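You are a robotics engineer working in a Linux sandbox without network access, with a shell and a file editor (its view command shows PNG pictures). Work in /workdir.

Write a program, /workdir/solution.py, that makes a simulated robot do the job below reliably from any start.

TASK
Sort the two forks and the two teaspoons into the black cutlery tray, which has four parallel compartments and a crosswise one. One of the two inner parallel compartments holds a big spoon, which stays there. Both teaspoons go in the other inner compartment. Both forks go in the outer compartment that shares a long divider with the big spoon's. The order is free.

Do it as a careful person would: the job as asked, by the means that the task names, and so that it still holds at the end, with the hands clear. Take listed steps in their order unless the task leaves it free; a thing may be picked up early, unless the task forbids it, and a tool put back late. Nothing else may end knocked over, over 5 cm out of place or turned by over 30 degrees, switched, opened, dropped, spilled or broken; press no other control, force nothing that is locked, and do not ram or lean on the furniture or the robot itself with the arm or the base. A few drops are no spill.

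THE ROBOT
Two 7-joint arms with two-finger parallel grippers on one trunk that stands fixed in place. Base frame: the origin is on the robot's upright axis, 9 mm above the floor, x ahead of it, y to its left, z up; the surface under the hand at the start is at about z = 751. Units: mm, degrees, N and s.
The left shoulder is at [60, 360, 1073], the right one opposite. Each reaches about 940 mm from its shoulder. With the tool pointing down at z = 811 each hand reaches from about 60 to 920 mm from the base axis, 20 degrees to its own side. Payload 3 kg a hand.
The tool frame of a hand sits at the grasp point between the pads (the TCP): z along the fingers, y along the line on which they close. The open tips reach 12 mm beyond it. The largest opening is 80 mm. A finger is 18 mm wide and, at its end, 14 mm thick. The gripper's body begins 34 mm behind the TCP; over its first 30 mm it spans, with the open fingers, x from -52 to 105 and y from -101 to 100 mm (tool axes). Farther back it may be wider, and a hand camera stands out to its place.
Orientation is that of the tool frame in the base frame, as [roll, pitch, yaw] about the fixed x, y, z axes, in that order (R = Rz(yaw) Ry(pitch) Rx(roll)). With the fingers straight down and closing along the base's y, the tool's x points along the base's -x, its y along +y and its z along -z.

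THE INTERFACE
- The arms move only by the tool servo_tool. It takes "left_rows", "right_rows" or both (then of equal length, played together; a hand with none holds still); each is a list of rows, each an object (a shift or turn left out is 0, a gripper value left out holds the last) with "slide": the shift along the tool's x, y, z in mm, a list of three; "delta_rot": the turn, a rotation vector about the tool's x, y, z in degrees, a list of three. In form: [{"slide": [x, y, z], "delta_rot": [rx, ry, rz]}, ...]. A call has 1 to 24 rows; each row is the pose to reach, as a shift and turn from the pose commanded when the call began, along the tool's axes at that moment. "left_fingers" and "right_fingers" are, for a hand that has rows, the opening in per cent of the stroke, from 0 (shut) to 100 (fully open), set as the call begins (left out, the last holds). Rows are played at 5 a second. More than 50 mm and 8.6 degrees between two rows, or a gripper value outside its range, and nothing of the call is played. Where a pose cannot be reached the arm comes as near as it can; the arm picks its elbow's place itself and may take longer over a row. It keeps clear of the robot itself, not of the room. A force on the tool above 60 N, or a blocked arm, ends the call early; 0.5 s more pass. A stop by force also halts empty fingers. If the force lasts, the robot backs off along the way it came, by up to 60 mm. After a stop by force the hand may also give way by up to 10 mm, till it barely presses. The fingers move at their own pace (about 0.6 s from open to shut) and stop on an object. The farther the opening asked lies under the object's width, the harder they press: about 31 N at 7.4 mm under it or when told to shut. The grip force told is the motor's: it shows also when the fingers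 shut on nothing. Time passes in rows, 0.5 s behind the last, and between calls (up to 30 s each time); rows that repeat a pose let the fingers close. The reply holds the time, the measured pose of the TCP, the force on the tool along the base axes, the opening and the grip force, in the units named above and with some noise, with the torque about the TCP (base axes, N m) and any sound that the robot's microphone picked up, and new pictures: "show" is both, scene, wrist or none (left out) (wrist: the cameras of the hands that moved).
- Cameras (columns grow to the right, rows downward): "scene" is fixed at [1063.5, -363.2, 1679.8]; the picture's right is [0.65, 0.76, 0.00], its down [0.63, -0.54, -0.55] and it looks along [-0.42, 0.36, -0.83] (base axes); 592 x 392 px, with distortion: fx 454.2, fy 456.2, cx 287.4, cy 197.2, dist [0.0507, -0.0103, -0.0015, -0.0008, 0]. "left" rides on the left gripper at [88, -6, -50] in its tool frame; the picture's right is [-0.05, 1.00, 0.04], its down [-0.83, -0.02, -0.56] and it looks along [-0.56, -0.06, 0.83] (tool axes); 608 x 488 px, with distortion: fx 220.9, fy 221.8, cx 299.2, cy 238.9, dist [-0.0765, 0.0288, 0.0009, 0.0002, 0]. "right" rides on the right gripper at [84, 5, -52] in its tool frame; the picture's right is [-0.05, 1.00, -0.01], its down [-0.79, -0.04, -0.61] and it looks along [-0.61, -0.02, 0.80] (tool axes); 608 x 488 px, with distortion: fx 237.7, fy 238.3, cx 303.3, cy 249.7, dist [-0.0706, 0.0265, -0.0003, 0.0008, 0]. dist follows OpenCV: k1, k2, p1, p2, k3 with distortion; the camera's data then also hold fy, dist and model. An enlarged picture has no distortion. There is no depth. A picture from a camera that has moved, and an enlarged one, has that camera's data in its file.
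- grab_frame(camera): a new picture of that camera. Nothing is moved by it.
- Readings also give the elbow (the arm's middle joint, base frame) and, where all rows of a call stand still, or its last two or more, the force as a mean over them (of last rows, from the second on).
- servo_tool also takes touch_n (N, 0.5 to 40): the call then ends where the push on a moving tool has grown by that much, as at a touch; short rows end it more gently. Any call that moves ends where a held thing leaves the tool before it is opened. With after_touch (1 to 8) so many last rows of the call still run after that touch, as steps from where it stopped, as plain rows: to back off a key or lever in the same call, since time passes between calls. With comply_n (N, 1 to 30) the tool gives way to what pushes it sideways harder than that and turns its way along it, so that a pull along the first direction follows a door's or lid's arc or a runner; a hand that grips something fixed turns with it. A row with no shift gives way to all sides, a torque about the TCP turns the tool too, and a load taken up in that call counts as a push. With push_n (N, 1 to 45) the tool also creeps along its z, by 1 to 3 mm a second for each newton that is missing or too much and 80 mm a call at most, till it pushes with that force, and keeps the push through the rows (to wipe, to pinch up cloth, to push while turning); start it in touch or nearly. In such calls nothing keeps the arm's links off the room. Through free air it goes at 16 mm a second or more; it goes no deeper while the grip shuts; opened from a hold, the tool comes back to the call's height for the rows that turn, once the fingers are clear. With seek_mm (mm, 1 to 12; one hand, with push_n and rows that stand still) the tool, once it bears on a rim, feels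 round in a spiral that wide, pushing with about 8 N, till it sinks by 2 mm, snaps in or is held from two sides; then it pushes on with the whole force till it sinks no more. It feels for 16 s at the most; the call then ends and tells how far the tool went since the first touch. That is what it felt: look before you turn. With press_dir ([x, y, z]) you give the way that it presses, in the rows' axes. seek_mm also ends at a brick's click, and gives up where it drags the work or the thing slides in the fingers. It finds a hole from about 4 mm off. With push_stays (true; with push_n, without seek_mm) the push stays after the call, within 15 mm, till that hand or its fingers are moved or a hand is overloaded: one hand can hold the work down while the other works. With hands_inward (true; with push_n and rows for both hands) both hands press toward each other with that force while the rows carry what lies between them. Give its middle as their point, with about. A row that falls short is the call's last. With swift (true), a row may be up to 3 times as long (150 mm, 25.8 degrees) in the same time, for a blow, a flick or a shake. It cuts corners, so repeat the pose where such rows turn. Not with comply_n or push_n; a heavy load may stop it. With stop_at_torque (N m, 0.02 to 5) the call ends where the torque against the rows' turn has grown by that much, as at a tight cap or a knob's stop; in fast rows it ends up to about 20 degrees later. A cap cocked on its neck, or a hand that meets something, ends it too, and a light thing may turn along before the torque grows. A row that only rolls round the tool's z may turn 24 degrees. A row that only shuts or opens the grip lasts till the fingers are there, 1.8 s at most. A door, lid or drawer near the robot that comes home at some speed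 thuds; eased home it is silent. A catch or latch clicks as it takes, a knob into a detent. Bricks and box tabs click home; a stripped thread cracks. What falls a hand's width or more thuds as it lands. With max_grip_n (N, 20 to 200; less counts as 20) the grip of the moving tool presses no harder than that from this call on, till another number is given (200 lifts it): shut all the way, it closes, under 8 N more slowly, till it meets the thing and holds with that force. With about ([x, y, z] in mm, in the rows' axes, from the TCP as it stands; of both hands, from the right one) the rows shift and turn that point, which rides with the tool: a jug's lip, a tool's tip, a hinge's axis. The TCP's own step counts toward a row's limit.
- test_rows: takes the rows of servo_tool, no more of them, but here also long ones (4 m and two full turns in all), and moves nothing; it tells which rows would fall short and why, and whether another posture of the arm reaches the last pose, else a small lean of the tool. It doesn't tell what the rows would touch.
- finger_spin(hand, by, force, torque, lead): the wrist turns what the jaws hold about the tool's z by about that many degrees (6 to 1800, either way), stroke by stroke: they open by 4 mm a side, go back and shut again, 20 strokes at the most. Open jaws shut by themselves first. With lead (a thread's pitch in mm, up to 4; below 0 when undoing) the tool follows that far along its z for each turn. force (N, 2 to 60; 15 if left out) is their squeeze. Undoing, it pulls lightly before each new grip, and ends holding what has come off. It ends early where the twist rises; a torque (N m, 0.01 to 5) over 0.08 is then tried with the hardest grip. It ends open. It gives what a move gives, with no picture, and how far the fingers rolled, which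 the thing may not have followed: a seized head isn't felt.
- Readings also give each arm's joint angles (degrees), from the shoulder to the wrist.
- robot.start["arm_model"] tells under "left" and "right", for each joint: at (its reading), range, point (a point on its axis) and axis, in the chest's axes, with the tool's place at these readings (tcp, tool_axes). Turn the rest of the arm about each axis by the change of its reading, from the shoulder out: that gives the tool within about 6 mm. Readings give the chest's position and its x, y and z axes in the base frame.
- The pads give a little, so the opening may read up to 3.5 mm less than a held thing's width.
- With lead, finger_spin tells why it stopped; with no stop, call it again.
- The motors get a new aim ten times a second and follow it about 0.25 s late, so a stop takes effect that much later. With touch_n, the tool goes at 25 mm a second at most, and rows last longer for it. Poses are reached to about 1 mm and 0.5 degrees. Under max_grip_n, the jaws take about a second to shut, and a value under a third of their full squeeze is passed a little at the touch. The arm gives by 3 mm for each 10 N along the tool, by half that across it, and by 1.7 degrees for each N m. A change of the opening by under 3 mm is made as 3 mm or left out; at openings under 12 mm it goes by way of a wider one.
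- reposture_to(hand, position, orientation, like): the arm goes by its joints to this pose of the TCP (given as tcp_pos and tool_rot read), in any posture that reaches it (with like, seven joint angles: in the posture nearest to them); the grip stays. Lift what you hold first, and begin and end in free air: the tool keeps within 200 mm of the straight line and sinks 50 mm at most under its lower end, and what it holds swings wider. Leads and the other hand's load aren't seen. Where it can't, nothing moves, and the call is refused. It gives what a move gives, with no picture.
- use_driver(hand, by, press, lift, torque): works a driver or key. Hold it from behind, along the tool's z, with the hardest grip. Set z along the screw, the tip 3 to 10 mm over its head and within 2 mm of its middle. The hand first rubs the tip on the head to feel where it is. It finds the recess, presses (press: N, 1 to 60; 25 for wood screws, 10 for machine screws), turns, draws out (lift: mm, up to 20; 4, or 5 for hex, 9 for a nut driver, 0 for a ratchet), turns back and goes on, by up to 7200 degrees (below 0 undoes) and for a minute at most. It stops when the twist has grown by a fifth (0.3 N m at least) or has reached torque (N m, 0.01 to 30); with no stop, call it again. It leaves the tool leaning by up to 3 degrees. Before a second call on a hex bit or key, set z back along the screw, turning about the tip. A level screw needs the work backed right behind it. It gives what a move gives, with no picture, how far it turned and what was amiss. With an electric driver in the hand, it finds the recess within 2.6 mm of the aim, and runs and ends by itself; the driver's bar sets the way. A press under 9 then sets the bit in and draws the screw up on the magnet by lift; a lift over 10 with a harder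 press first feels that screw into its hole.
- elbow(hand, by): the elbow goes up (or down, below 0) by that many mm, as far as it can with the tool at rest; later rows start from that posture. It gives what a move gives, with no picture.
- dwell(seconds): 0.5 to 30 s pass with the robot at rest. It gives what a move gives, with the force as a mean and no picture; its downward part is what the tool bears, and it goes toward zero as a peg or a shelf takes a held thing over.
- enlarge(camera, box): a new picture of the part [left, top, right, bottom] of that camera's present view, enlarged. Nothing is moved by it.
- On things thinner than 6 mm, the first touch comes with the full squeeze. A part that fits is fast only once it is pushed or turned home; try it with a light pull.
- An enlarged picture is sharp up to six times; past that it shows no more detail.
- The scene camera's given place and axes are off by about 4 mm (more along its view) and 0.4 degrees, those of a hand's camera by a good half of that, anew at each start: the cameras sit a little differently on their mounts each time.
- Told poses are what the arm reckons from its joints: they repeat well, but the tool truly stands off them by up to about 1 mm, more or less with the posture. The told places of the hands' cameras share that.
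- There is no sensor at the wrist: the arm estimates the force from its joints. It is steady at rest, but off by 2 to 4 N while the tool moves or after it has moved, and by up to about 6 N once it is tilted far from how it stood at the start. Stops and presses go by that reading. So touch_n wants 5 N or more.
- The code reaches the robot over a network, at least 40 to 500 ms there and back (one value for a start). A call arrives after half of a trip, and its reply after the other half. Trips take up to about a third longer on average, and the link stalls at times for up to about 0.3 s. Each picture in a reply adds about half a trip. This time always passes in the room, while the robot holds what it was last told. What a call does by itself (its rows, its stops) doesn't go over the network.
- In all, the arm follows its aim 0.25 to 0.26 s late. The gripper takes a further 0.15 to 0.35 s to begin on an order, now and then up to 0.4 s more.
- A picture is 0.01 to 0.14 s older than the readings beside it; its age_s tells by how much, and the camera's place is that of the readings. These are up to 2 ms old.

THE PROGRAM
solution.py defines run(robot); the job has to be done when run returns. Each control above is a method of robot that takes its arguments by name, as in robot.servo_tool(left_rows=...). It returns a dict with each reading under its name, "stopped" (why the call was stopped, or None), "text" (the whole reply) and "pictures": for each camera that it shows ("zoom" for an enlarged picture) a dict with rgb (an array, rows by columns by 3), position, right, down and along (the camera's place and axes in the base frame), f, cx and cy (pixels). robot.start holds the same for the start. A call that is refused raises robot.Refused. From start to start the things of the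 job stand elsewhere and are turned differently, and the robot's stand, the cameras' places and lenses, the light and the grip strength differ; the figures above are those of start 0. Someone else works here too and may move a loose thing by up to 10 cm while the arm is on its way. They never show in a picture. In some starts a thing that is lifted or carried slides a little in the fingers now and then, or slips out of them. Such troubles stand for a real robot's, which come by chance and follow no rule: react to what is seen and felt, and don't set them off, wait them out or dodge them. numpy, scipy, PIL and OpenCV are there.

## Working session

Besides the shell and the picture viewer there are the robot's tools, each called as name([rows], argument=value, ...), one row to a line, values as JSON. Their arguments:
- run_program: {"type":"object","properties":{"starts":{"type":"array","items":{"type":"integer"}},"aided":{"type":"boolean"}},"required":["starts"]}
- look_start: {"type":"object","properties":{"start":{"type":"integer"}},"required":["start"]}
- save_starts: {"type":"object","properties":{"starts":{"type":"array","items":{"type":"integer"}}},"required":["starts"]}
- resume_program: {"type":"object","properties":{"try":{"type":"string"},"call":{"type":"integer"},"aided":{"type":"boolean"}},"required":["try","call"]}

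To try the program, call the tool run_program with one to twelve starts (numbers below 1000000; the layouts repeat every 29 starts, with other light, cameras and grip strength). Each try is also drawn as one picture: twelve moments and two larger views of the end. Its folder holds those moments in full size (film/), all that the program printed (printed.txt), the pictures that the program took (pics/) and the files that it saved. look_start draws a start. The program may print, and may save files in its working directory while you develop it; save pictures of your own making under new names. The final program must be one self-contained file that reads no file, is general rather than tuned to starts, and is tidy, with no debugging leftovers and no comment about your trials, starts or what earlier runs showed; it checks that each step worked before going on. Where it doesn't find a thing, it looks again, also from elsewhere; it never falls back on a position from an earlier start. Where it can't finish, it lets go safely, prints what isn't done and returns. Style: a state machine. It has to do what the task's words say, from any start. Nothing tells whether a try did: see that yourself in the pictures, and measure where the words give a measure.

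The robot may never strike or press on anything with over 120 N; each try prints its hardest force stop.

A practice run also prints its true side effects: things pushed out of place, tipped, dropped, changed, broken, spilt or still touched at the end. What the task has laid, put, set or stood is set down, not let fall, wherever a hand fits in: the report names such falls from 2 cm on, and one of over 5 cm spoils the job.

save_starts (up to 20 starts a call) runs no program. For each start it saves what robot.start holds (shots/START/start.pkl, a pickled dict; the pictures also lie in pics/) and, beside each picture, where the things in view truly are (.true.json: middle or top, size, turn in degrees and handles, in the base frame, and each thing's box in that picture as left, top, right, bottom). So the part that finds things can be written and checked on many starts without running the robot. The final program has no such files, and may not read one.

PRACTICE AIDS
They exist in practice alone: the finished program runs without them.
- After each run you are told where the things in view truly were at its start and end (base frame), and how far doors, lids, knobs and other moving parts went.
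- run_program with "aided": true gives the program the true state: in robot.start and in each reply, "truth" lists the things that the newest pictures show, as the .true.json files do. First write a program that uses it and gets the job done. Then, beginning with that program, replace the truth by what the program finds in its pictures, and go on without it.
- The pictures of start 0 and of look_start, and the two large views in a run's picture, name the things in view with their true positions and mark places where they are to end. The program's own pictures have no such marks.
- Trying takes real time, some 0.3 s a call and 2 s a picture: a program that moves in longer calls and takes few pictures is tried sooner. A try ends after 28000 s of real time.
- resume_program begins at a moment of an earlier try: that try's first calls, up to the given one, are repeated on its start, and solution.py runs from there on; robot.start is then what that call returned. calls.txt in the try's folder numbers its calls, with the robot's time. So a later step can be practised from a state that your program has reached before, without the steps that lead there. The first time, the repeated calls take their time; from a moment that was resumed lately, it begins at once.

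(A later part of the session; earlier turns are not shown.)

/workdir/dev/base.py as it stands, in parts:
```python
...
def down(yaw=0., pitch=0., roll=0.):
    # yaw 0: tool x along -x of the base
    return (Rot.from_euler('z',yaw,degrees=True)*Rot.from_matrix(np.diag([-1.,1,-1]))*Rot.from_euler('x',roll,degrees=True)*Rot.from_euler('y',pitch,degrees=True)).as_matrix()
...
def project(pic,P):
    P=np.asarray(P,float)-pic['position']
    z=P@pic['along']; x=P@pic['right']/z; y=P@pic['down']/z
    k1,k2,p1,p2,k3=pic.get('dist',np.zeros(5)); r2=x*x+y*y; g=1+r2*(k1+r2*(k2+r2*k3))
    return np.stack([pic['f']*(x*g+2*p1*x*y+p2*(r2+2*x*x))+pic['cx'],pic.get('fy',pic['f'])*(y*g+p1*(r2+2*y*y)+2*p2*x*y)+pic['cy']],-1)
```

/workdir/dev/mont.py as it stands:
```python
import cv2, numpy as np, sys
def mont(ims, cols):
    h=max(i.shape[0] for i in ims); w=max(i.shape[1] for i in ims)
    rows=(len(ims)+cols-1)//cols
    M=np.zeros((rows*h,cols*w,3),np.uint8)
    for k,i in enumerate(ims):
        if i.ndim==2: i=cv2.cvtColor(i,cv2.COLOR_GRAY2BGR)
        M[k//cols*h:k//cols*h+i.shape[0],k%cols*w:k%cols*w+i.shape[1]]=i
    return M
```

run_program(starts=[1,2,3,4,5,6,7,11,13,16], aided=true)

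```text
start 1: the program ran to its end; ended at 17 s after 17 calls; force stops 0; side effects: none; picture: runs/006_start1/film.png
truly, at the start (base frame, mm): fork middle [654.0, 214.0, 767.0], turned -8.0 degrees; cutlery tray top [533.0, -90.0, 760.0], turned 1.0 degrees; fork middle [669.0, 333.0, 767.0], turned -129.0 degrees; teaspoon middle [641.0, -408.0, 762.0], turned 128.0 degrees; cutlery tray top [674.0, -89.0, 760.0], turned 1.0 degrees; teaspoon middle [474.0, -451.0, 762.0], turned 97.0 degrees; cutlery tray middle [639.0, -54.0, 782.0], turned 1.0 degrees; spoon middle [604.0, -89.0, 768.0], turned 91.0 degrees; bowl of chopped crab stick middle [879.0, 266.0, 792.0], turned -109.0 degrees; black caviar jar lid middle [739.0, -413.0, 760.0], turned -88.0 degrees; red caviar jar lid middle [767.0, -324.0, 760.0], turned -96.0 degrees; large square mould middle [953.0, -29.0, 781.0], turned -93.0 degrees; layered salad portion middle [954.0, -29.0, 771.0]; opened jar of black caviar middle [810.0, -469.0, 782.0], turned -141.0 degrees
truly, at the end (base frame, mm): fork middle [654.0, 214.0, 767.0], turned -8.0 degrees; cutlery tray top [533.0, -90.0, 760.0], turned 1.0 degrees; fork middle [669.0, 333.0, 767.0], turned -129.0 degrees; teaspoon middle [641.0, -408.0, 762.0], turned 128.0 degrees; cutlery tray top [674.0, -89.0, 760.0], turned 1.0 degrees; teaspoon middle [474.0, -451.0, 762.0], turned 97.0 degrees; black caviar jar lid middle [739.0, -413.0, 760.0], turned -88.0 degrees; opened jar of black caviar middle [810.0, -469.0, 782.0], turned -141.0 degrees; red caviar jar lid middle [767.0, -324.0, 760.0], turned -96.0 degrees; bowl of chopped egg middle [911.0, 478.0, 792.0], turned -119.0 degrees; bowl of chopped crab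 stick middle [879.0, 266.0, 792.0], turned -109.0 degrees

start 2: the program ran to its end; ended at 24 s after 17 calls; force stops 0; side effects: none; picture: runs/006_start2/film.png
truly, at the start (base frame, mm): fork middle [610.0, 256.0, 776.0], turned -169.0 degrees; cutlery tray top [705.0, -87.0, 770.0], turned 86.0 degrees; fork middle [762.0, 391.0, 776.0], turned -118.0 degrees; teaspoon middle [669.0, -227.0, 773.0], turned -131.0 degrees; cutlery tray top [714.0, 59.0, 770.0], turned 86.0 degrees; teaspoon middle [559.0, -309.0, 773.0], turned -123.0 degrees; red caviar jar lid middle [732.0, -265.0, 771.0], turned -120.0 degrees; spoon middle [710.0, -14.0, 779.0], turned 176.0 degrees; bowl of chopped crab stick middle [844.0, 332.0, 803.0], turned -140.0 degrees; cutlery tray middle [677.0, 24.0, 790.0], turned 86.0 degrees; black caviar jar lid middle [803.0, -435.0, 771.0], turned -115.0 degrees; opened jar of red caviar middle [873.0, -316.0, 793.0], turned -119.0 degrees
truly, at the end (base frame, mm): fork middle [610.0, 256.0, 776.0], turned -169.0 degrees; cutlery tray top [705.0, -87.0, 770.0], turned 86.0 degrees; fork middle [762.0, 391.0, 776.0], turned -118.0 degrees; teaspoon middle [669.0, -227.0, 773.0], turned -131.0 degrees; cutlery tray top [714.0, 59.0, 770.0], turned 86.0 degrees; teaspoon middle [559.0, -309.0, 773.0], turned -123.0 degrees; black caviar jar lid middle [803.0, -435.0, 771.0], turned -115.0 degrees; red caviar jar lid middle [732.0, -265.0, 771.0], turned -120.0 degrees; bowl of chopped crab stick middle [844.0, 332.0, 803.0], turned -140.0 degrees; opened jar of red caviar middle [873.0, -316.0, 793.0], turned -119.0 degrees; bowl of chopped egg middle [919.0, 493.0, 803.0], turned -123.0 degrees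; opened jar of black caviar middle [932.0, -453.0, 793.0], turned -98.0 degrees

start 3: the program ran to its end; ended at 24 s after 17 calls; force stops 0; side effects: none; picture: runs/006_start3/film.png
truly, at the start (base frame, mm): fork middle [777.0, 272.0, 769.0], turned -22.0 degrees; cutlery tray top [742.0, -69.0, 763.0], turned 80.0 degrees; fork middle [763.0, 526.0, 769.0], turned -58.0 degrees; teaspoon middle [707.0, -202.0, 766.0], turned -107.0 degrees; cutlery tray top [765.0, 64.0, 763.0], turned 80.0 degrees; teaspoon middle [637.0, -369.0, 766.0], turned -161.0 degrees; cutlery tray middle [728.0, 36.0, 783.0], turned 80.0 degrees; spoon middle [753.0, -2.0, 772.0], turned 170.0 degrees; bowl of chopped crab stick middle [994.0, 375.0, 796.0], turned -133.0 degrees
truly, at the end (base frame, mm): fork middle [777.0, 272.0, 769.0], turned -22.0 degrees; cutlery tray top [742.0, -69.0, 763.0], turned 80.0 degrees; fork middle [763.0, 526.0, 769.0], turned -58.0 degrees; teaspoon middle [707.0, -202.0, 766.0], turned -107.0 degrees; cutlery tray top [765.0, 64.0, 763.0], turned 80.0 degrees; teaspoon middle [637.0, -369.0, 766.0], turned -161.0 degrees; black caviar jar lid middle [868.0, -319.0, 764.0], turned -80.0 degrees

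start 4: the program ran to its end; ended at 27 s after 17 calls; force stops 0; side effects: none; picture: runs/006_start4/film.png
truly, at the start (base frame, mm): fork middle [729.0, 298.0, 778.0], turned -36.0 degrees; cutlery tray top [748.0, -77.0, 771.0], turned 82.0 degrees; fork middle [829.0, 530.0, 778.0], turned -106.0 degrees; teaspoon middle [735.0, -361.0, 774.0], turned 165.0 degrees; cutlery tray top [767.0, 61.0, 771.0], turned 82.0 degrees; teaspoon middle [748.0, -472.0, 774.0], turned -157.0 degrees; spoon middle [757.0, -8.0, 779.0], turned 172.0 degrees; red caviar jar lid middle [855.0, -249.0, 771.0], turned -69.0 degrees; cutlery tray middle [727.0, 32.0, 792.0], turned 82.0 degrees
truly, at the end (base frame, mm): fork middle [729.0, 298.0, 778.0], turned -36.0 degrees; cutlery tray top [748.0, -77.0, 771.0], turned 82.0 degrees; fork middle [829.0, 530.0, 778.0], turned -106.0 degrees; teaspoon middle [735.0, -361.0, 774.0], turned 165.0 degrees; cutlery tray top [767.0, 61.0, 771.0], turned 82.0 degrees; teaspoon middle [748.0, -472.0, 774.0], turned -157.0 degrees; bowl of chopped crab stick middle [895.0, 354.0, 803.0], turned -54.0 degrees; black caviar jar lid middle [874.0, -348.0, 771.0], turned -94.0 degrees; red caviar jar lid middle [855.0, -249.0, 771.0], turned -69.0 degrees

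start 5: the program ran to its end; ended at 20 s after 17 calls; force stops 0; side effects: none; picture: runs/006_start5/film.png
truly, at the start (base frame, mm): fork middle [619.0, 386.0, 767.0], turned -152.0 degrees; cutlery tray top [553.0, 92.0, 761.0], turned -7.0 degrees; fork middle [534.0, 612.0, 767.0], turned 108.0 degrees; teaspoon middle [656.0, -184.0, 764.0], turned 24.0 degrees; cutlery tray top [691.0, 75.0, 761.0], turned -7.0 degrees; teaspoon middle [636.0, -459.0, 764.0], turned -100.0 degrees; red caviar jar lid middle [800.0, -192.0, 761.0], turned -141.0 degrees; cutlery tray middle [660.0, 111.0, 783.0], turned -7.0 degrees; spoon middle [622.0, 84.0, 770.0], turned 83.0 degrees; opened jar of red caviar middle [892.0, -180.0, 784.0], turned -142.0 degrees; bowl of chopped crab stick middle [883.0, 397.0, 793.0], turned -63.0 degrees; black caviar jar lid middle [823.0, -328.0, 761.0], turned -132.0 degrees; bowl of chopped egg middle [843.0, 547.0, 793.0], turned -109.0 degrees
truly, at the end (base frame, mm): fork middle [619.0, 386.0, 767.0], turned -152.0 degrees; cutlery tray top [553.0, 92.0, 761.0], turned -7.0 degrees; fork middle [534.0, 612.0, 767.0], turned 108.0 degrees; teaspoon middle [656.0, -184.0, 764.0], turned 24.0 degrees; cutlery tray top [691.0, 75.0, 761.0], turned -7.0 degrees; teaspoon middle [636.0, -459.0, 764.0], turned -100.0 degrees; bowl of chopped egg middle [843.0, 547.0, 793.0], turned -109.0 degrees; black caviar jar lid middle [823.0, -328.0, 761.0], turned -132.0 degrees; bowl of chopped crab stick middle [883.0, 397.0, 793.0], turned -63.0 degrees; red caviar jar lid middle [800.0, -192.0, 761.0], turned -141.0 degrees; spoon middle [622.0, 84.0, 770.0], turned 83.0 degrees; cutlery tray middle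 [660.0, 111.0, 783.0], turned -7.0 degrees

start 6: the program ran to its end; ended at 20 s after 17 calls; force stops 0; side effects: none; picture: runs/006_start6/film.png
truly, at the start (base frame, mm): fork middle [740.0, 250.0, 762.0], turned 1.0 degrees; cutlery tray top [810.0, -34.0, 755.0], turned 176.0 degrees; fork middle [670.0, 352.0, 762.0], turned -159.0 degrees; teaspoon middle [761.0, -371.0, 758.0], turned 104.0 degrees; cutlery tray top [666.0, -24.0, 755.0], turned 176.0 degrees; teaspoon middle [659.0, -551.0, 758.0], turned -123.0 degrees; cutlery tray middle [700.0, -60.0, 777.0], turned 176.0 degrees; spoon middle [738.0, -29.0, 764.0], turned -94.0 degrees
truly, at the end (base frame, mm): fork middle [740.0, 250.0, 762.0], turned 1.0 degrees; cutlery tray top [810.0, -34.0, 755.0], turned 176.0 degrees; fork middle [670.0, 352.0, 762.0], turned -159.0 degrees; teaspoon middle [761.0, -371.0, 758.0], turned 104.0 degrees; cutlery tray top [666.0, -24.0, 755.0], turned 176.0 degrees; teaspoon middle [659.0, -551.0, 758.0], turned -123.0 degrees; red caviar jar lid middle [865.0, -333.0, 756.0], turned -44.0 degrees; black caviar jar lid middle [885.0, -425.0, 756.0], turned -112.0 degrees

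start 7: the program ran to its end; ended at 20 s after 17 calls; force stops 0; side effects: none; picture: runs/006_start7/film.png
truly, at the start (base frame, mm): fork middle [665.0, 532.0, 776.0], turned 51.0 degrees; cutlery tray top [528.0, 87.0, 769.0], turned 6.0 degrees; fork middle [492.0, 544.0, 776.0], turned 103.0 degrees; teaspoon middle [642.0, -154.0, 772.0], turned 167.0 degrees; cutlery tray top [660.0, 102.0, 769.0], turned 6.0 degrees; teaspoon middle [736.0, -323.0, 772.0], turned 21.0 degrees; spoon middle [594.0, 94.0, 778.0], turned 96.0 degrees; red caviar jar lid middle [802.0, -145.0, 769.0], turned -68.0 degrees; cutlery tray middle [623.0, 133.0, 789.0], turned 6.0 degrees; black caviar jar lid middle [842.0, -226.0, 769.0], turned -93.0 degrees; bowl of chopped crab stick middle [817.0, 451.0, 801.0], turned -42.0 degrees
truly, at the end (base frame, mm): fork middle [665.0, 532.0, 776.0], turned 51.0 degrees; cutlery tray top [528.0, 87.0, 769.0], turned 6.0 degrees; fork middle [492.0, 544.0, 776.0], turned 103.0 degrees; teaspoon middle [642.0, -154.0, 772.0], turned 167.0 degrees; cutlery tray top [660.0, 102.0, 769.0], turned 6.0 degrees; teaspoon middle [736.0, -323.0, 772.0], turned 21.0 degrees; bowl of chopped crab stick middle [817.0, 451.0, 801.0], turned -42.0 degrees; cutlery tray middle [623.0, 133.0, 789.0], turned 6.0 degrees; spoon middle [594.0, 94.0, 778.0], turned 96.0 degrees; bowl of chopped egg middle [833.0, 674.0, 801.0], turned -94.0 degrees; black caviar jar lid middle [842.0, -226.0, 769.0], turned -93.0 degrees

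start 11: the program ran to its end; ended at 20 s after 17 calls; force stops 0; side effects: none; picture: runs/006_start11/film.png
truly, at the start (base frame, mm): fork middle [635.0, 296.0, 765.0], turned 1.0 degrees; cutlery tray top [586.0, 180.0, 757.0], turned -80.0 degrees; fork middle [645.0, 651.0, 765.0], turned -85.0 degrees; teaspoon middle [684.0, -96.0, 760.0], turned 20.0 degrees; cutlery tray top [608.0, 52.0, 757.0], turned -80.0 degrees; teaspoon middle [669.0, -285.0, 760.0], turned -55.0 degrees; cutlery tray middle [634.0, 90.0, 777.0], turned -80.0 degrees; red caviar jar lid middle [800.0, -183.0, 758.0], turned -138.0 degrees; spoon middle [597.0, 116.0, 766.0], turned 10.0 degrees; black caviar jar lid middle [805.0, -280.0, 758.0], turned -49.0 degrees
truly, at the end (base frame, mm): fork middle [635.0, 296.0, 765.0], turned 1.0 degrees; cutlery tray top [586.0, 180.0, 757.0], turned -80.0 degrees; fork middle [645.0, 651.0, 765.0], turned -85.0 degrees; teaspoon middle [684.0, -96.0, 760.0], turned 20.0 degrees; cutlery tray top [608.0, 52.0, 757.0], turned -80.0 degrees; teaspoon middle [669.0, -285.0, 760.0], turned -55.0 degrees; black caviar jar lid middle [805.0, -280.0, 758.0], turned -49.0 degrees; bowl of chopped crab stick middle [910.0, 476.0, 790.0], turned -51.0 degrees; spoon middle [597.0, 116.0, 766.0], turned 10.0 degrees

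start 13: the program ran to its end; ended at 27 s after 17 calls; force stops 0; side effects: none; picture: runs/006_start13/film.png
truly, at the start (base frame, mm): fork middle [678.0, 284.0, 764.0], turned -2.0 degrees; cutlery tray top [823.0, 34.0, 757.0], turned 179.0 degrees; fork middle [616.0, 404.0, 764.0], turned 136.0 degrees; teaspoon middle [640.0, -297.0, 760.0], turned 108.0 degrees; cutlery tray top [681.0, 35.0, 757.0], turned 179.0 degrees; teaspoon middle [705.0, -412.0, 760.0], turned -169.0 degrees; cutlery tray middle [716.0, 4.0, 779.0], turned 179.0 degrees; spoon middle [752.0, 34.0, 766.0], turned -91.0 degrees; red caviar jar lid middle [833.0, -233.0, 757.0], turned -85.0 degrees
truly, at the end (base frame, mm): fork middle [678.0, 284.0, 764.0], turned -2.0 degrees; cutlery tray top [823.0, 34.0, 757.0], turned 179.0 degrees; fork middle [616.0, 404.0, 764.0], turned 136.0 degrees; teaspoon middle [640.0, -297.0, 760.0], turned 108.0 degrees; cutlery tray top [681.0, 35.0, 757.0], turned 179.0 degrees; teaspoon middle [705.0, -412.0, 760.0], turned -169.0 degrees; black caviar jar lid middle [853.0, -374.0, 757.0], turned -96.0 degrees; red caviar jar lid middle [833.0, -233.0, 757.0], turned -85.0 degrees

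start 16: the program ran to its end; ended at 24 s after 17 calls; force stops 0; side effects: none; picture: runs/006_start16/film.png
truly, at the start (base frame, mm): fork middle [573.0, 263.0, 779.0], turned 29.0 degrees; cutlery tray top [707.0, -98.0, 772.0], turned 95.0 degrees; fork middle [599.0, 513.0, 779.0], turned -50.0 degrees; teaspoon middle [573.0, -317.0, 775.0], turned 89.0 degrees; cutlery tray top [696.0, 46.0, 772.0], turned 95.0 degrees; teaspoon middle [773.0, -340.0, 775.0], turned -96.0 degrees; spoon middle [702.0, -26.0, 781.0], turned -175.0 degrees; red caviar jar lid middle [838.0, -192.0, 772.0], turned -55.0 degrees; cutlery tray middle [667.0, 7.0, 795.0], turned 95.0 degrees; black caviar jar lid middle [853.0, -351.0, 772.0], turned -119.0 degrees
truly, at the end (base frame, mm): fork middle [573.0, 263.0, 779.0], turned 29.0 degrees; cutlery tray top [707.0, -98.0, 772.0], turned 95.0 degrees; fork middle [599.0, 513.0, 779.0], turned -50.0 degrees; teaspoon middle [573.0, -317.0, 775.0], turned 89.0 degrees; cutlery tray top [696.0, 46.0, 772.0], turned 95.0 degrees; teaspoon middle [773.0, -340.0, 775.0], turned -96.0 degrees; bowl of chopped egg middle [835.0, 527.0, 804.0], turned -87.0 degrees; black caviar jar lid middle [853.0, -351.0, 772.0], turned -119.0 degrees; bowl of chopped crab stick middle [909.0, 356.0, 804.0], turned -121.0 degrees; opened jar of black caviar middle [939.0, -384.0, 795.0], turned -111.0 degrees
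```

```bash
cd /workdir; cat > dev/data.py <<'E'
import pickle, json, glob, numpy as np
def truth(s):
    seen={}
    for c in ('scene','left','right'):
        for t in json.load(open(f'/workdir/shots/{s}/pics/000_{c}.true.json'))['things']:
            seen[(t['name'],tuple(t.get('centre',t.get('top'))))]=t
    return list(seen.values())
def tray_truth(s): return [t for t in truth(s) if t['name']=='cutlery tray' and 'centre' in t][0]
def survey(s): return pickle.load(open(f'/workdir/runs/006_start{s}/log.pkl','rb'))
def start(s): return pickle.load(open(f'/workdir/shots/{s}/start.pkl','rb'))
S=[1,2,3,4,5,6,7,11,13,16]
E
cat > dev/t.py <<'E'
import sys; sys.path.insert(0,'dev')
from mont import *; from base import *; from data import *
ims=[]
for s in (2,4,6,16):
    L=survey(s); z=tray_truth(s)['foot_top_z'][0]
    for k,y0 in (('right2',-700),('right0',-350),('left2',50)):
        Y,X=np.meshgrid(np.arange(y0,y0+700,1.4),np.arange(420,1020,1.4))
        pic=L[k]['pic']; uv=project(pic,np.stack([X,Y,X*0+z],-1)).astype(np.float32)
        ims.append(cv2.remap(pic['rgb'][...,::-1].copy(),uv[...,0],uv[...,1],cv2.INTER_CUBIC))
cv2.imwrite('view/a.png',mont(ims,3))
E
python3 dev/t.py
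```

```text
(no output)
```

View /workdir/view/a.png

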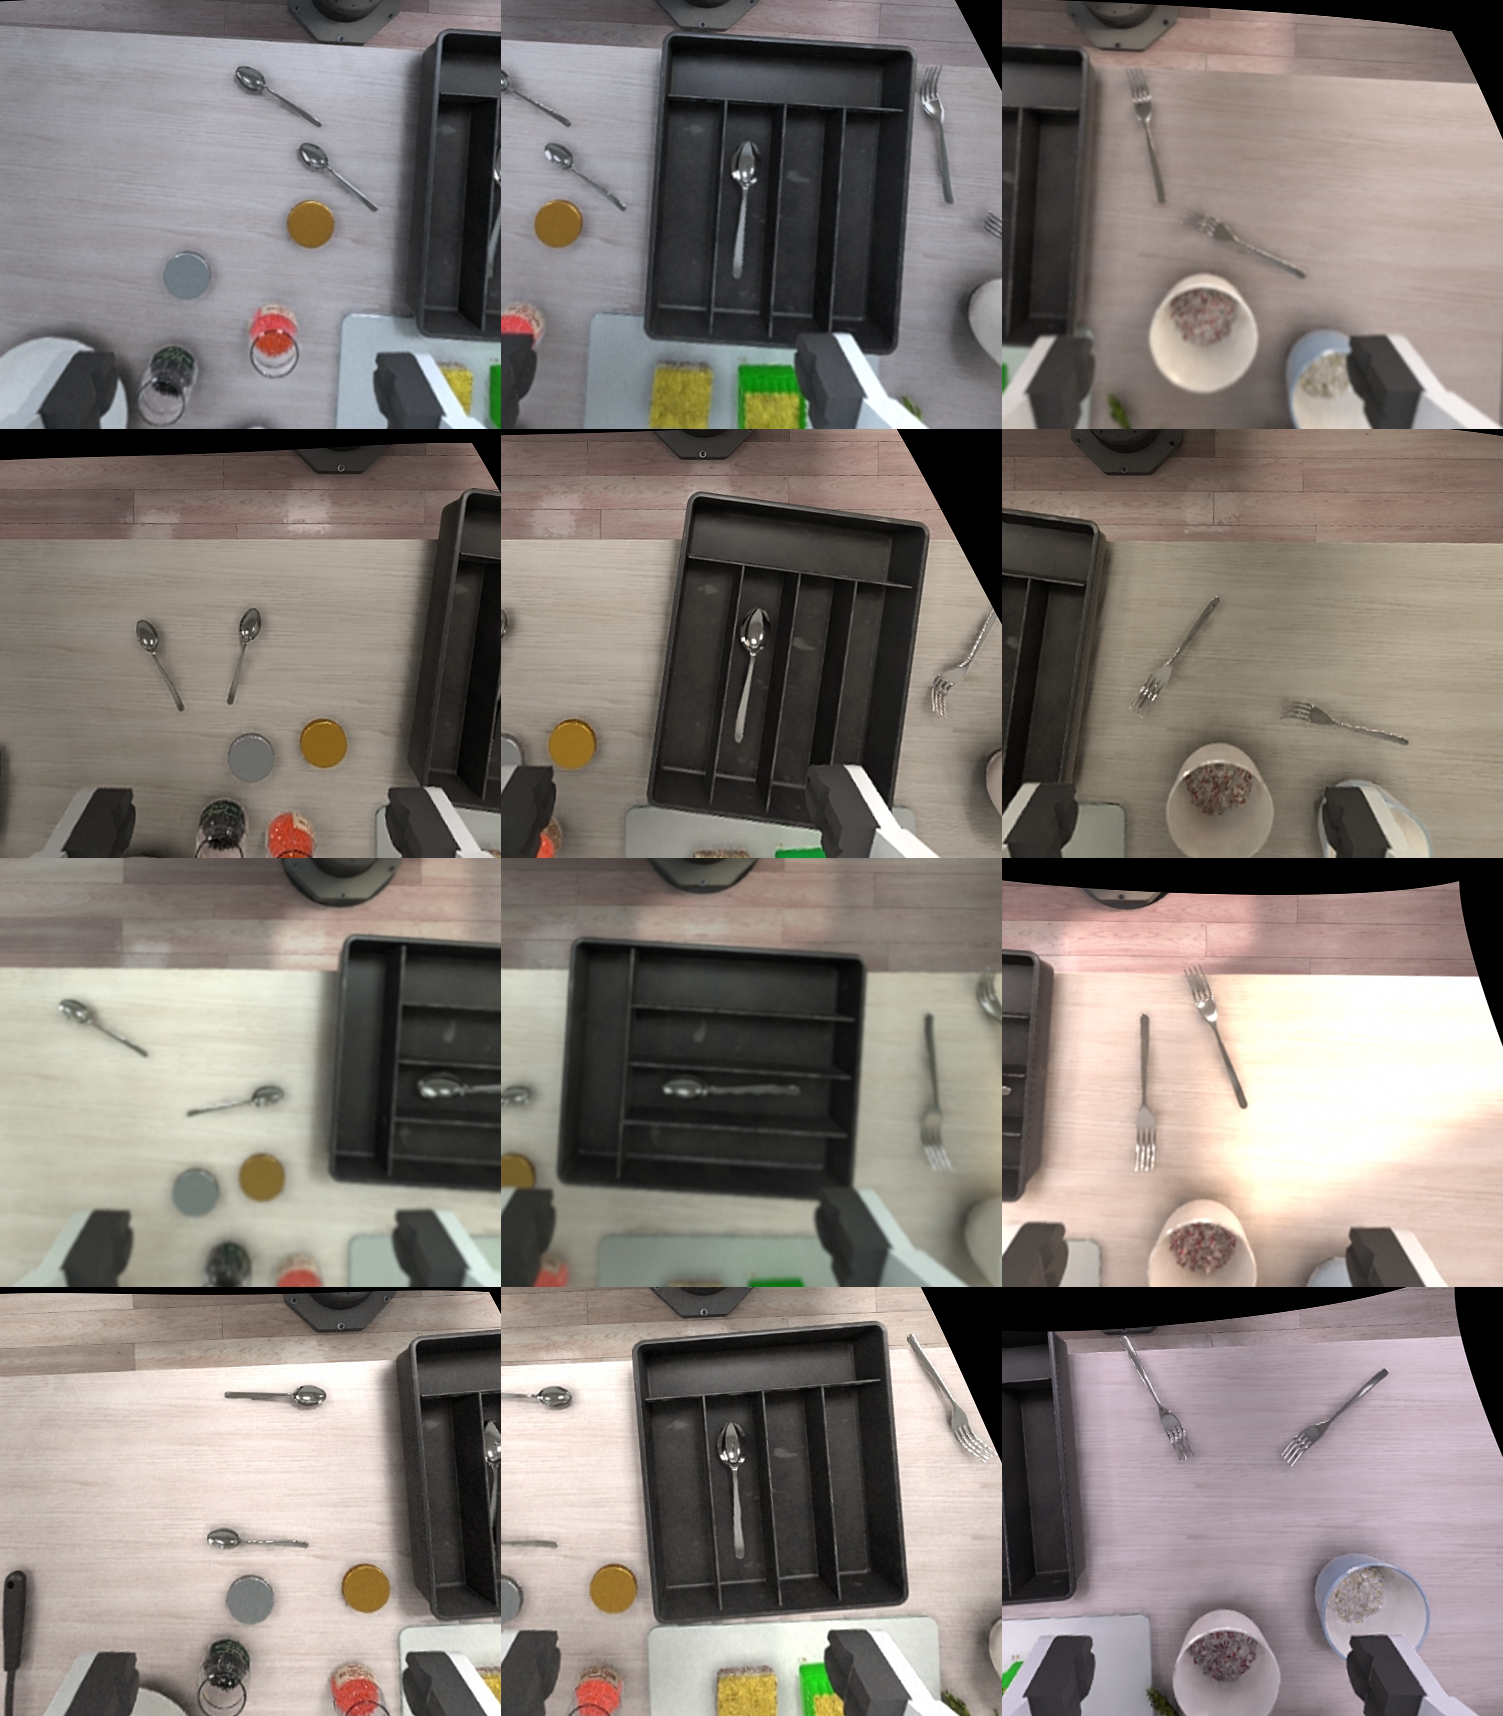

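```bash
cd /workdir; mkdir -p src; cat > src/a_head.py <<'E'
"""Sort two forks and two teaspoons into a cutlery tray.

The hand cameras survey the table. Shape models of the tray and the cutlery are
fitted to their pictures, each grasp is planned together with its set-down, and
a state machine carries the plans out and checks every step.

Lengths are in mm and angles in degrees. Points are in the table frame: x and y
of the robot's base, and z as the height above the table top.
"""

import itertools
from dataclasses import dataclass, replace
from enum import Enum, auto
from functools import cached_property

import cv2
import numpy as np
from scipy import ndimage
from scipy.spatial.transform import Rotation

UP = np.array([0.0, 0.0, 1.0])


def direction(yaw):
    """The level unit vector at this angle from the x axis."""
    angle = np.radians(yaw)
    return np.stack([np.cos(angle), np.sin(angle), np.zeros_like(angle)], -1)


def wrapped(angle, period=360.0):
    return (angle + period / 2) % period - period / 2


def level(point, height=0.0):
    """The point at this height above or under the given one."""
    return np.array([point[0], point[1], height], float)


def line(start, end, spacing):
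    count = max(2, int(np.ceil(np.linalg.norm(np.subtract(end, start)) / spacing)) + 1)
    return np.linspace(start, end, count)


# ---------------------------------------------------------------- the gripper

STROKE = 80.0
TIP = 12.8
PALM = [((-16, -101, -44), (16, 101, -34)),
        ((-24, -104, -64), (24, 104, -44)),
        ((-32, -112, -130), (32, 112, -64)),
        ((-53, -20, -95), (-24, 20, -43)),
        ((-55, -90, -200), (55, 90, -100))]
# Slices of a finger: half its width, its thickness, and from and to along the tool.
FINGER = [(9, 15.2, -6, TIP), (9, 18, -11, -6), (9, 21, -16, -11),
          (9, 24, -21, -16), (11, 26, -34, -21)]


def finger_boxes(opening):
    """Both fingers as boxes (low corner, high corner) in the tool frame."""
    gap = opening / 2
    boxes = []
    for half, thick, back, front in FINGER:
        boxes.append(((-half, gap, back), (half, gap + thick, front)))
        boxes.append(((-half, -gap - thick, back), (half, -gap, front)))
    return boxes


def corners(box):
    return np.array(list(itertools.product(*zip(*box))), float)


E
cat > src/b_view.py <<'E'
# ------------------------------------------------------------------- pictures

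def pixels(picture, rays):
    """Where rays from the camera (in base axes) fall in its picture."""
    axes = np.array([picture["right"], picture["down"], picture["along"]], np.float32)
    local = np.asarray(rays, np.float32) @ axes.T
    depth = np.maximum(local[..., 2], 0.3 * np.hypot(local[..., 0], local[..., 1]) + 1e-6)
    x, y = local[..., 0] / depth, local[..., 1] / depth
    k1, k2, p1, p2, k3 = (float(k) for k in picture.get("dist", np.zeros(5)))
    r2 = x * x + y * y
    gain = np.maximum(1 + r2 * (k1 + r2 * (k2 + r2 * k3)), 0.7)
    column = picture["f"] * (x * gain + 2 * p1 * x * y + p2 * (r2 + 2 * x * x))
    row = picture.get("fy", picture["f"]) * (y * gain + p1 * (r2 + 2 * y * y) + 2 * p2 * x * y)
    return column + picture["cx"], row + picture["cy"]


def lookup(image, column, row, outside=np.nan):
    """Interpolated values of an image at arrays of pixel coordinates."""
    shape, count = np.shape(column), np.size(column)
    maps = [np.resize(np.asarray(a, np.float32), (count // 2048 + 1, 2048)) for a in (column, row)]
    values = cv2.remap(image, *maps, cv2.INTER_LINEAR, borderValue=(outside,) * 4)
    return values.reshape(-1, *image.shape[2:])[:count].reshape(shape + image.shape[2:])


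def blurred(image, sigma):
    return cv2.GaussianBlur(image, (0, 0), sigma)


def log_colours(picture):
    return np.log(picture["rgb"].astype(np.float32) + 25)


class View:
    """A hand camera's picture, redrawn as if the camera looked straight down.

    Colours are logarithmic, and NaN where the camera or the gripper hides them.
    """

    FOCAL = 280
    HALF = 480
    FAINT_EDGE = 0.025

    def __init__(self, picture, origin, gripper):
        """origin is the camera's place; gripper holds rays to the corners of its parts."""
        self.origin = np.array(origin, float)
        hidden = np.zeros(picture["rgb"].shape[:2], np.uint8)
        for rays in gripper:
            outline = np.stack(pixels(picture, rays), -1)
            cv2.fillConvexPoly(hidden, cv2.convexHull(outline.astype(np.int32)), 1)
        colours = log_colours(picture)
        colours[cv2.dilate(hidden, np.ones((21, 21), np.uint8)) > 0] = np.nan
        steps = np.arange(-self.HALF, self.HALF, dtype=np.float32)
        x, y = np.meshgrid(steps, steps)
        rays = np.stack([x, y, np.full_like(x, -self.FOCAL)], -1)
        self.colour = lookup(colours, *pixels(picture, rays))
        self.grey = self.colour.mean(-1)

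    def project(self, points):
        rays = np.asarray(points, np.float32) - self.origin.astype(np.float32)
        scale = self.FOCAL / np.maximum(-rays[..., 2], 1)
        return rays[..., 0] * scale + self.HALF, rays[..., 1] * scale + self.HALF

    def locate(self, column, row, height):
        """The points at this height that these pixels show."""
        scale = (self.origin[2] - height) / self.FOCAL
        return np.stack([self.origin[0] + (column - self.HALF) * scale,
                         self.origin[1] + (row - self.HALF) * scale,
                         np.full(np.shape(column), height)], -1)

    def sees(self, points):
        return np.isfinite(lookup(self.grey, *self.project(points)))

    @cached_property
    def detail(self):
        """The fine texture, for matching with other views."""
        return np.nan_to_num(blurred(self.grey, 0.9) - blurred(self.grey, 2.5))

    @cached_property
    def edges(self):
        """Edge strength (0 to 1) times the cosine and sine of twice the normal's angle."""
        smooth = blurred(self.colour, 0.7)
        gx, gy = (np.nan_to_num(cv2.Sobel(smooth, -1, *order, scale=1 / 8))
                  for order in ((1, 0), (0, 1)))
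        xx, yy, xy = (blurred((a * b).mean(-1), 0.8) for a, b in ((gx, gx), (gy, gy), (gx, gy)))
        return np.dstack([xx - yy, 2 * xy]) / (xx + yy + self.FAINT_EDGE ** 2)[..., None]


def table_offset(views):
    """The height at which the views' textures agree best, and how clearly they do."""
    middle = np.mean([view.origin for view in views], 0)
    x, y = np.meshgrid(middle[0] + np.arange(-100, 300, 2.0), middle[1] + np.arange(-250, 300, 2.0))
    heights = np.arange(-40.0, 41.0)
    agreement = []
    for height in heights:
        plane = np.stack([x, y, np.full_like(x, height)], -1)
        layers = [np.tanh(lookup(v.detail, *v.project(plane), 0) / 0.008) for v in views]
        agreement.append(np.mean([(a * b).mean() for a, b in itertools.combinations(layers, 2)]))
    agreement = np.array(agreement) - np.median(agreement)
    weights = np.maximum(agreement - 0.85 * agreement.max(), 0)
    return float(weights @ heights / weights.sum()), float(agreement.max())


def standing_points(view, others):
    """Points on things that stand up from the table, by stereo against other views."""
    steps = np.arange(view.HALF - 330, view.HALF + 330, 1.5)
    column, row = np.meshgrid(steps, steps)
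    own = lookup(view.detail, column, row, 0)
    own_power = blurred(own * own, 2.5)
    heights = np.arange(-12.0, 124.0, 4.0)
    matches = []
    for height in heights:
        points = view.locate(column, row, height)
        scores = []
        for other in others:
            seen = lookup(other.detail, *other.project(points), 0)
            power = own_power + blurred(seen * seen, 2.5)
            scores.append(2 * blurred(own * seen, 2.5) / (power + 2e-5))
        matches.append(np.min(scores, 0))
    matches = np.array(matches)
    best, height = matches.max(0), heights[matches.argmax(0)]
    rival = np.where(abs(heights[:, None, None] - height) > 14, matches, -1).max(0)
    sure = (best > 0.65) & (best > rival + 0.25) & (height > 26) & (height < heights[-1])
    sure &= abs(own) > 0.5 * np.sqrt(own_power)
    labels, _ = ndimage.label(ndimage.binary_dilation(sure))
    sure &= np.bincount(labels.ravel(), sure.ravel())[labels] >= 25
    return view.locate(column[sure], row[sure], height[sure])


E
cat > dev/lib.py <<'E'
import sys, glob, types, time
sys.path.insert(0,'/workdir/dev')
from mont import *; from data import *
def load():
    m=types.ModuleType('sol'); sys.modules['sol']=m
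    src=''.join(open(f).read() for f in sorted(glob.glob('/workdir/src/*.py')))
    open('/tmp/sol.py','w').write(src)
    exec(compile(src,'/tmp/sol.py','exec'),m.__dict__); return m
sol=load()
np.set_printoptions(precision=2,suppress=True,linewidth=160)
def mkview(e,h,z,opening=80,shift=np.zeros(3)):
    p,R=e[h]; pic=e['pic']
    parts=[sol.corners(b)@R.T+p-pic['position'] for b in sol.finger_boxes(opening)+sol.PALM[:2]]
    return sol.View(pic,pic['position']+R@shift-[0,0,z],parts)
def show(v):
    return np.clip(np.nan_to_num(np.exp(v.colour)-25),0,255).astype(np.uint8)[...,::-1].copy()
def dots(im,v,P,col,r=1):
    for c,r_ in zip(*v.project(np.reshape(P,(-1,3)))):
        if abs(c)<5000 and abs(r_)<5000: cv2.circle(im,(int(c*16),int(r_*16)),int(r*16),col,-1,cv2.LINE_AA,4)
E
cat > dev/t.py <<'E'
from lib import *
ims=[]
for s in S:
    L=survey(s); z=tray_truth(s)['foot_top_z'][0]
    for h in('left','right'):
        t=time.time(); V=[mkview(L[f'{h}{k}'],h,z) for k in range(4)]; t1=time.time()
        o,q=sol.table_offset(V[1:]); t2=time.time()
        for v in V: v.origin[2]-=o
        P=sol.standing_points(V[2],[V[1],V[3]]); t3=time.time()
        print(s,h,round(o,1),round(q,3),len(P),np.array([t1-t,t2-t1,t3-t2]))
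        if (s,h[0]) in((2,'l'),(4,'l'),(6,'l'),(16,'l'),(1,'r'),(5,'r')):
            im=show(V[2])
            for p in P: dots(im,V[2],p,tuple(int(x) for x in cv2.applyColorMap(np.uint8([[min(255,p[2]*2.5)]]),cv2.COLORMAP_JET)[0,0]),0.6)
            ims.append(im[150:810,330:830])
cv2.imwrite('/workdir/view/a.png',mont(ims,3))
E
python3 dev/t.py
```

```text
1 left 3.0 0.134 2319 [0.24 0.15 0.31]
1 right -2.6 0.149 4272 [0.15 0.15 0.27]
2 left -2.6 0.082 4559 [0.12 0.14 0.26]
2 right 2.4 0.168 2122 [0.13 0.14 0.25]
3 left -0.7 0.089 2803 [0.12 0.13 0.24]
3 right 2.9 0.109 1965 [0.13 0.14 0.23]
4 left -4.1 0.119 3664 [0.11 0.13 0.21]
4 right 0.5 0.152 1081 [0.13 0.14 0.27]
5 left 4.2 0.161 3456 [0.12 0.14 0.22]
5 right -0.9 0.12 2418 [0.12 0.14 0.21]
6 left 1.9 0.078 1500 [0.11 0.13 0.22]
6 right 0.0 0.085 4904 [0.11 0.13 0.23]
7 left -0.1 0.105 5309 [0.12 0.13 0.21]
7 right 0.0 0.147 2175 [0.12 0.13 0.21]
11 left -3.2 0.137 3639 [0.12 0.13 0.21]
11 right -4.1 0.176 2476 [0.11 0.13 0.24]
13 left -0.1 0.148 2478 [0.12 0.13 0.21]
13 right -0.1 0.107 2708 [0.11 0.13 0.21]
16 left -1.7 0.179 451 [0.11 0.13 0.21]
16 right 2.3 0.162 1289 [0.11 0.13 0.24]
```

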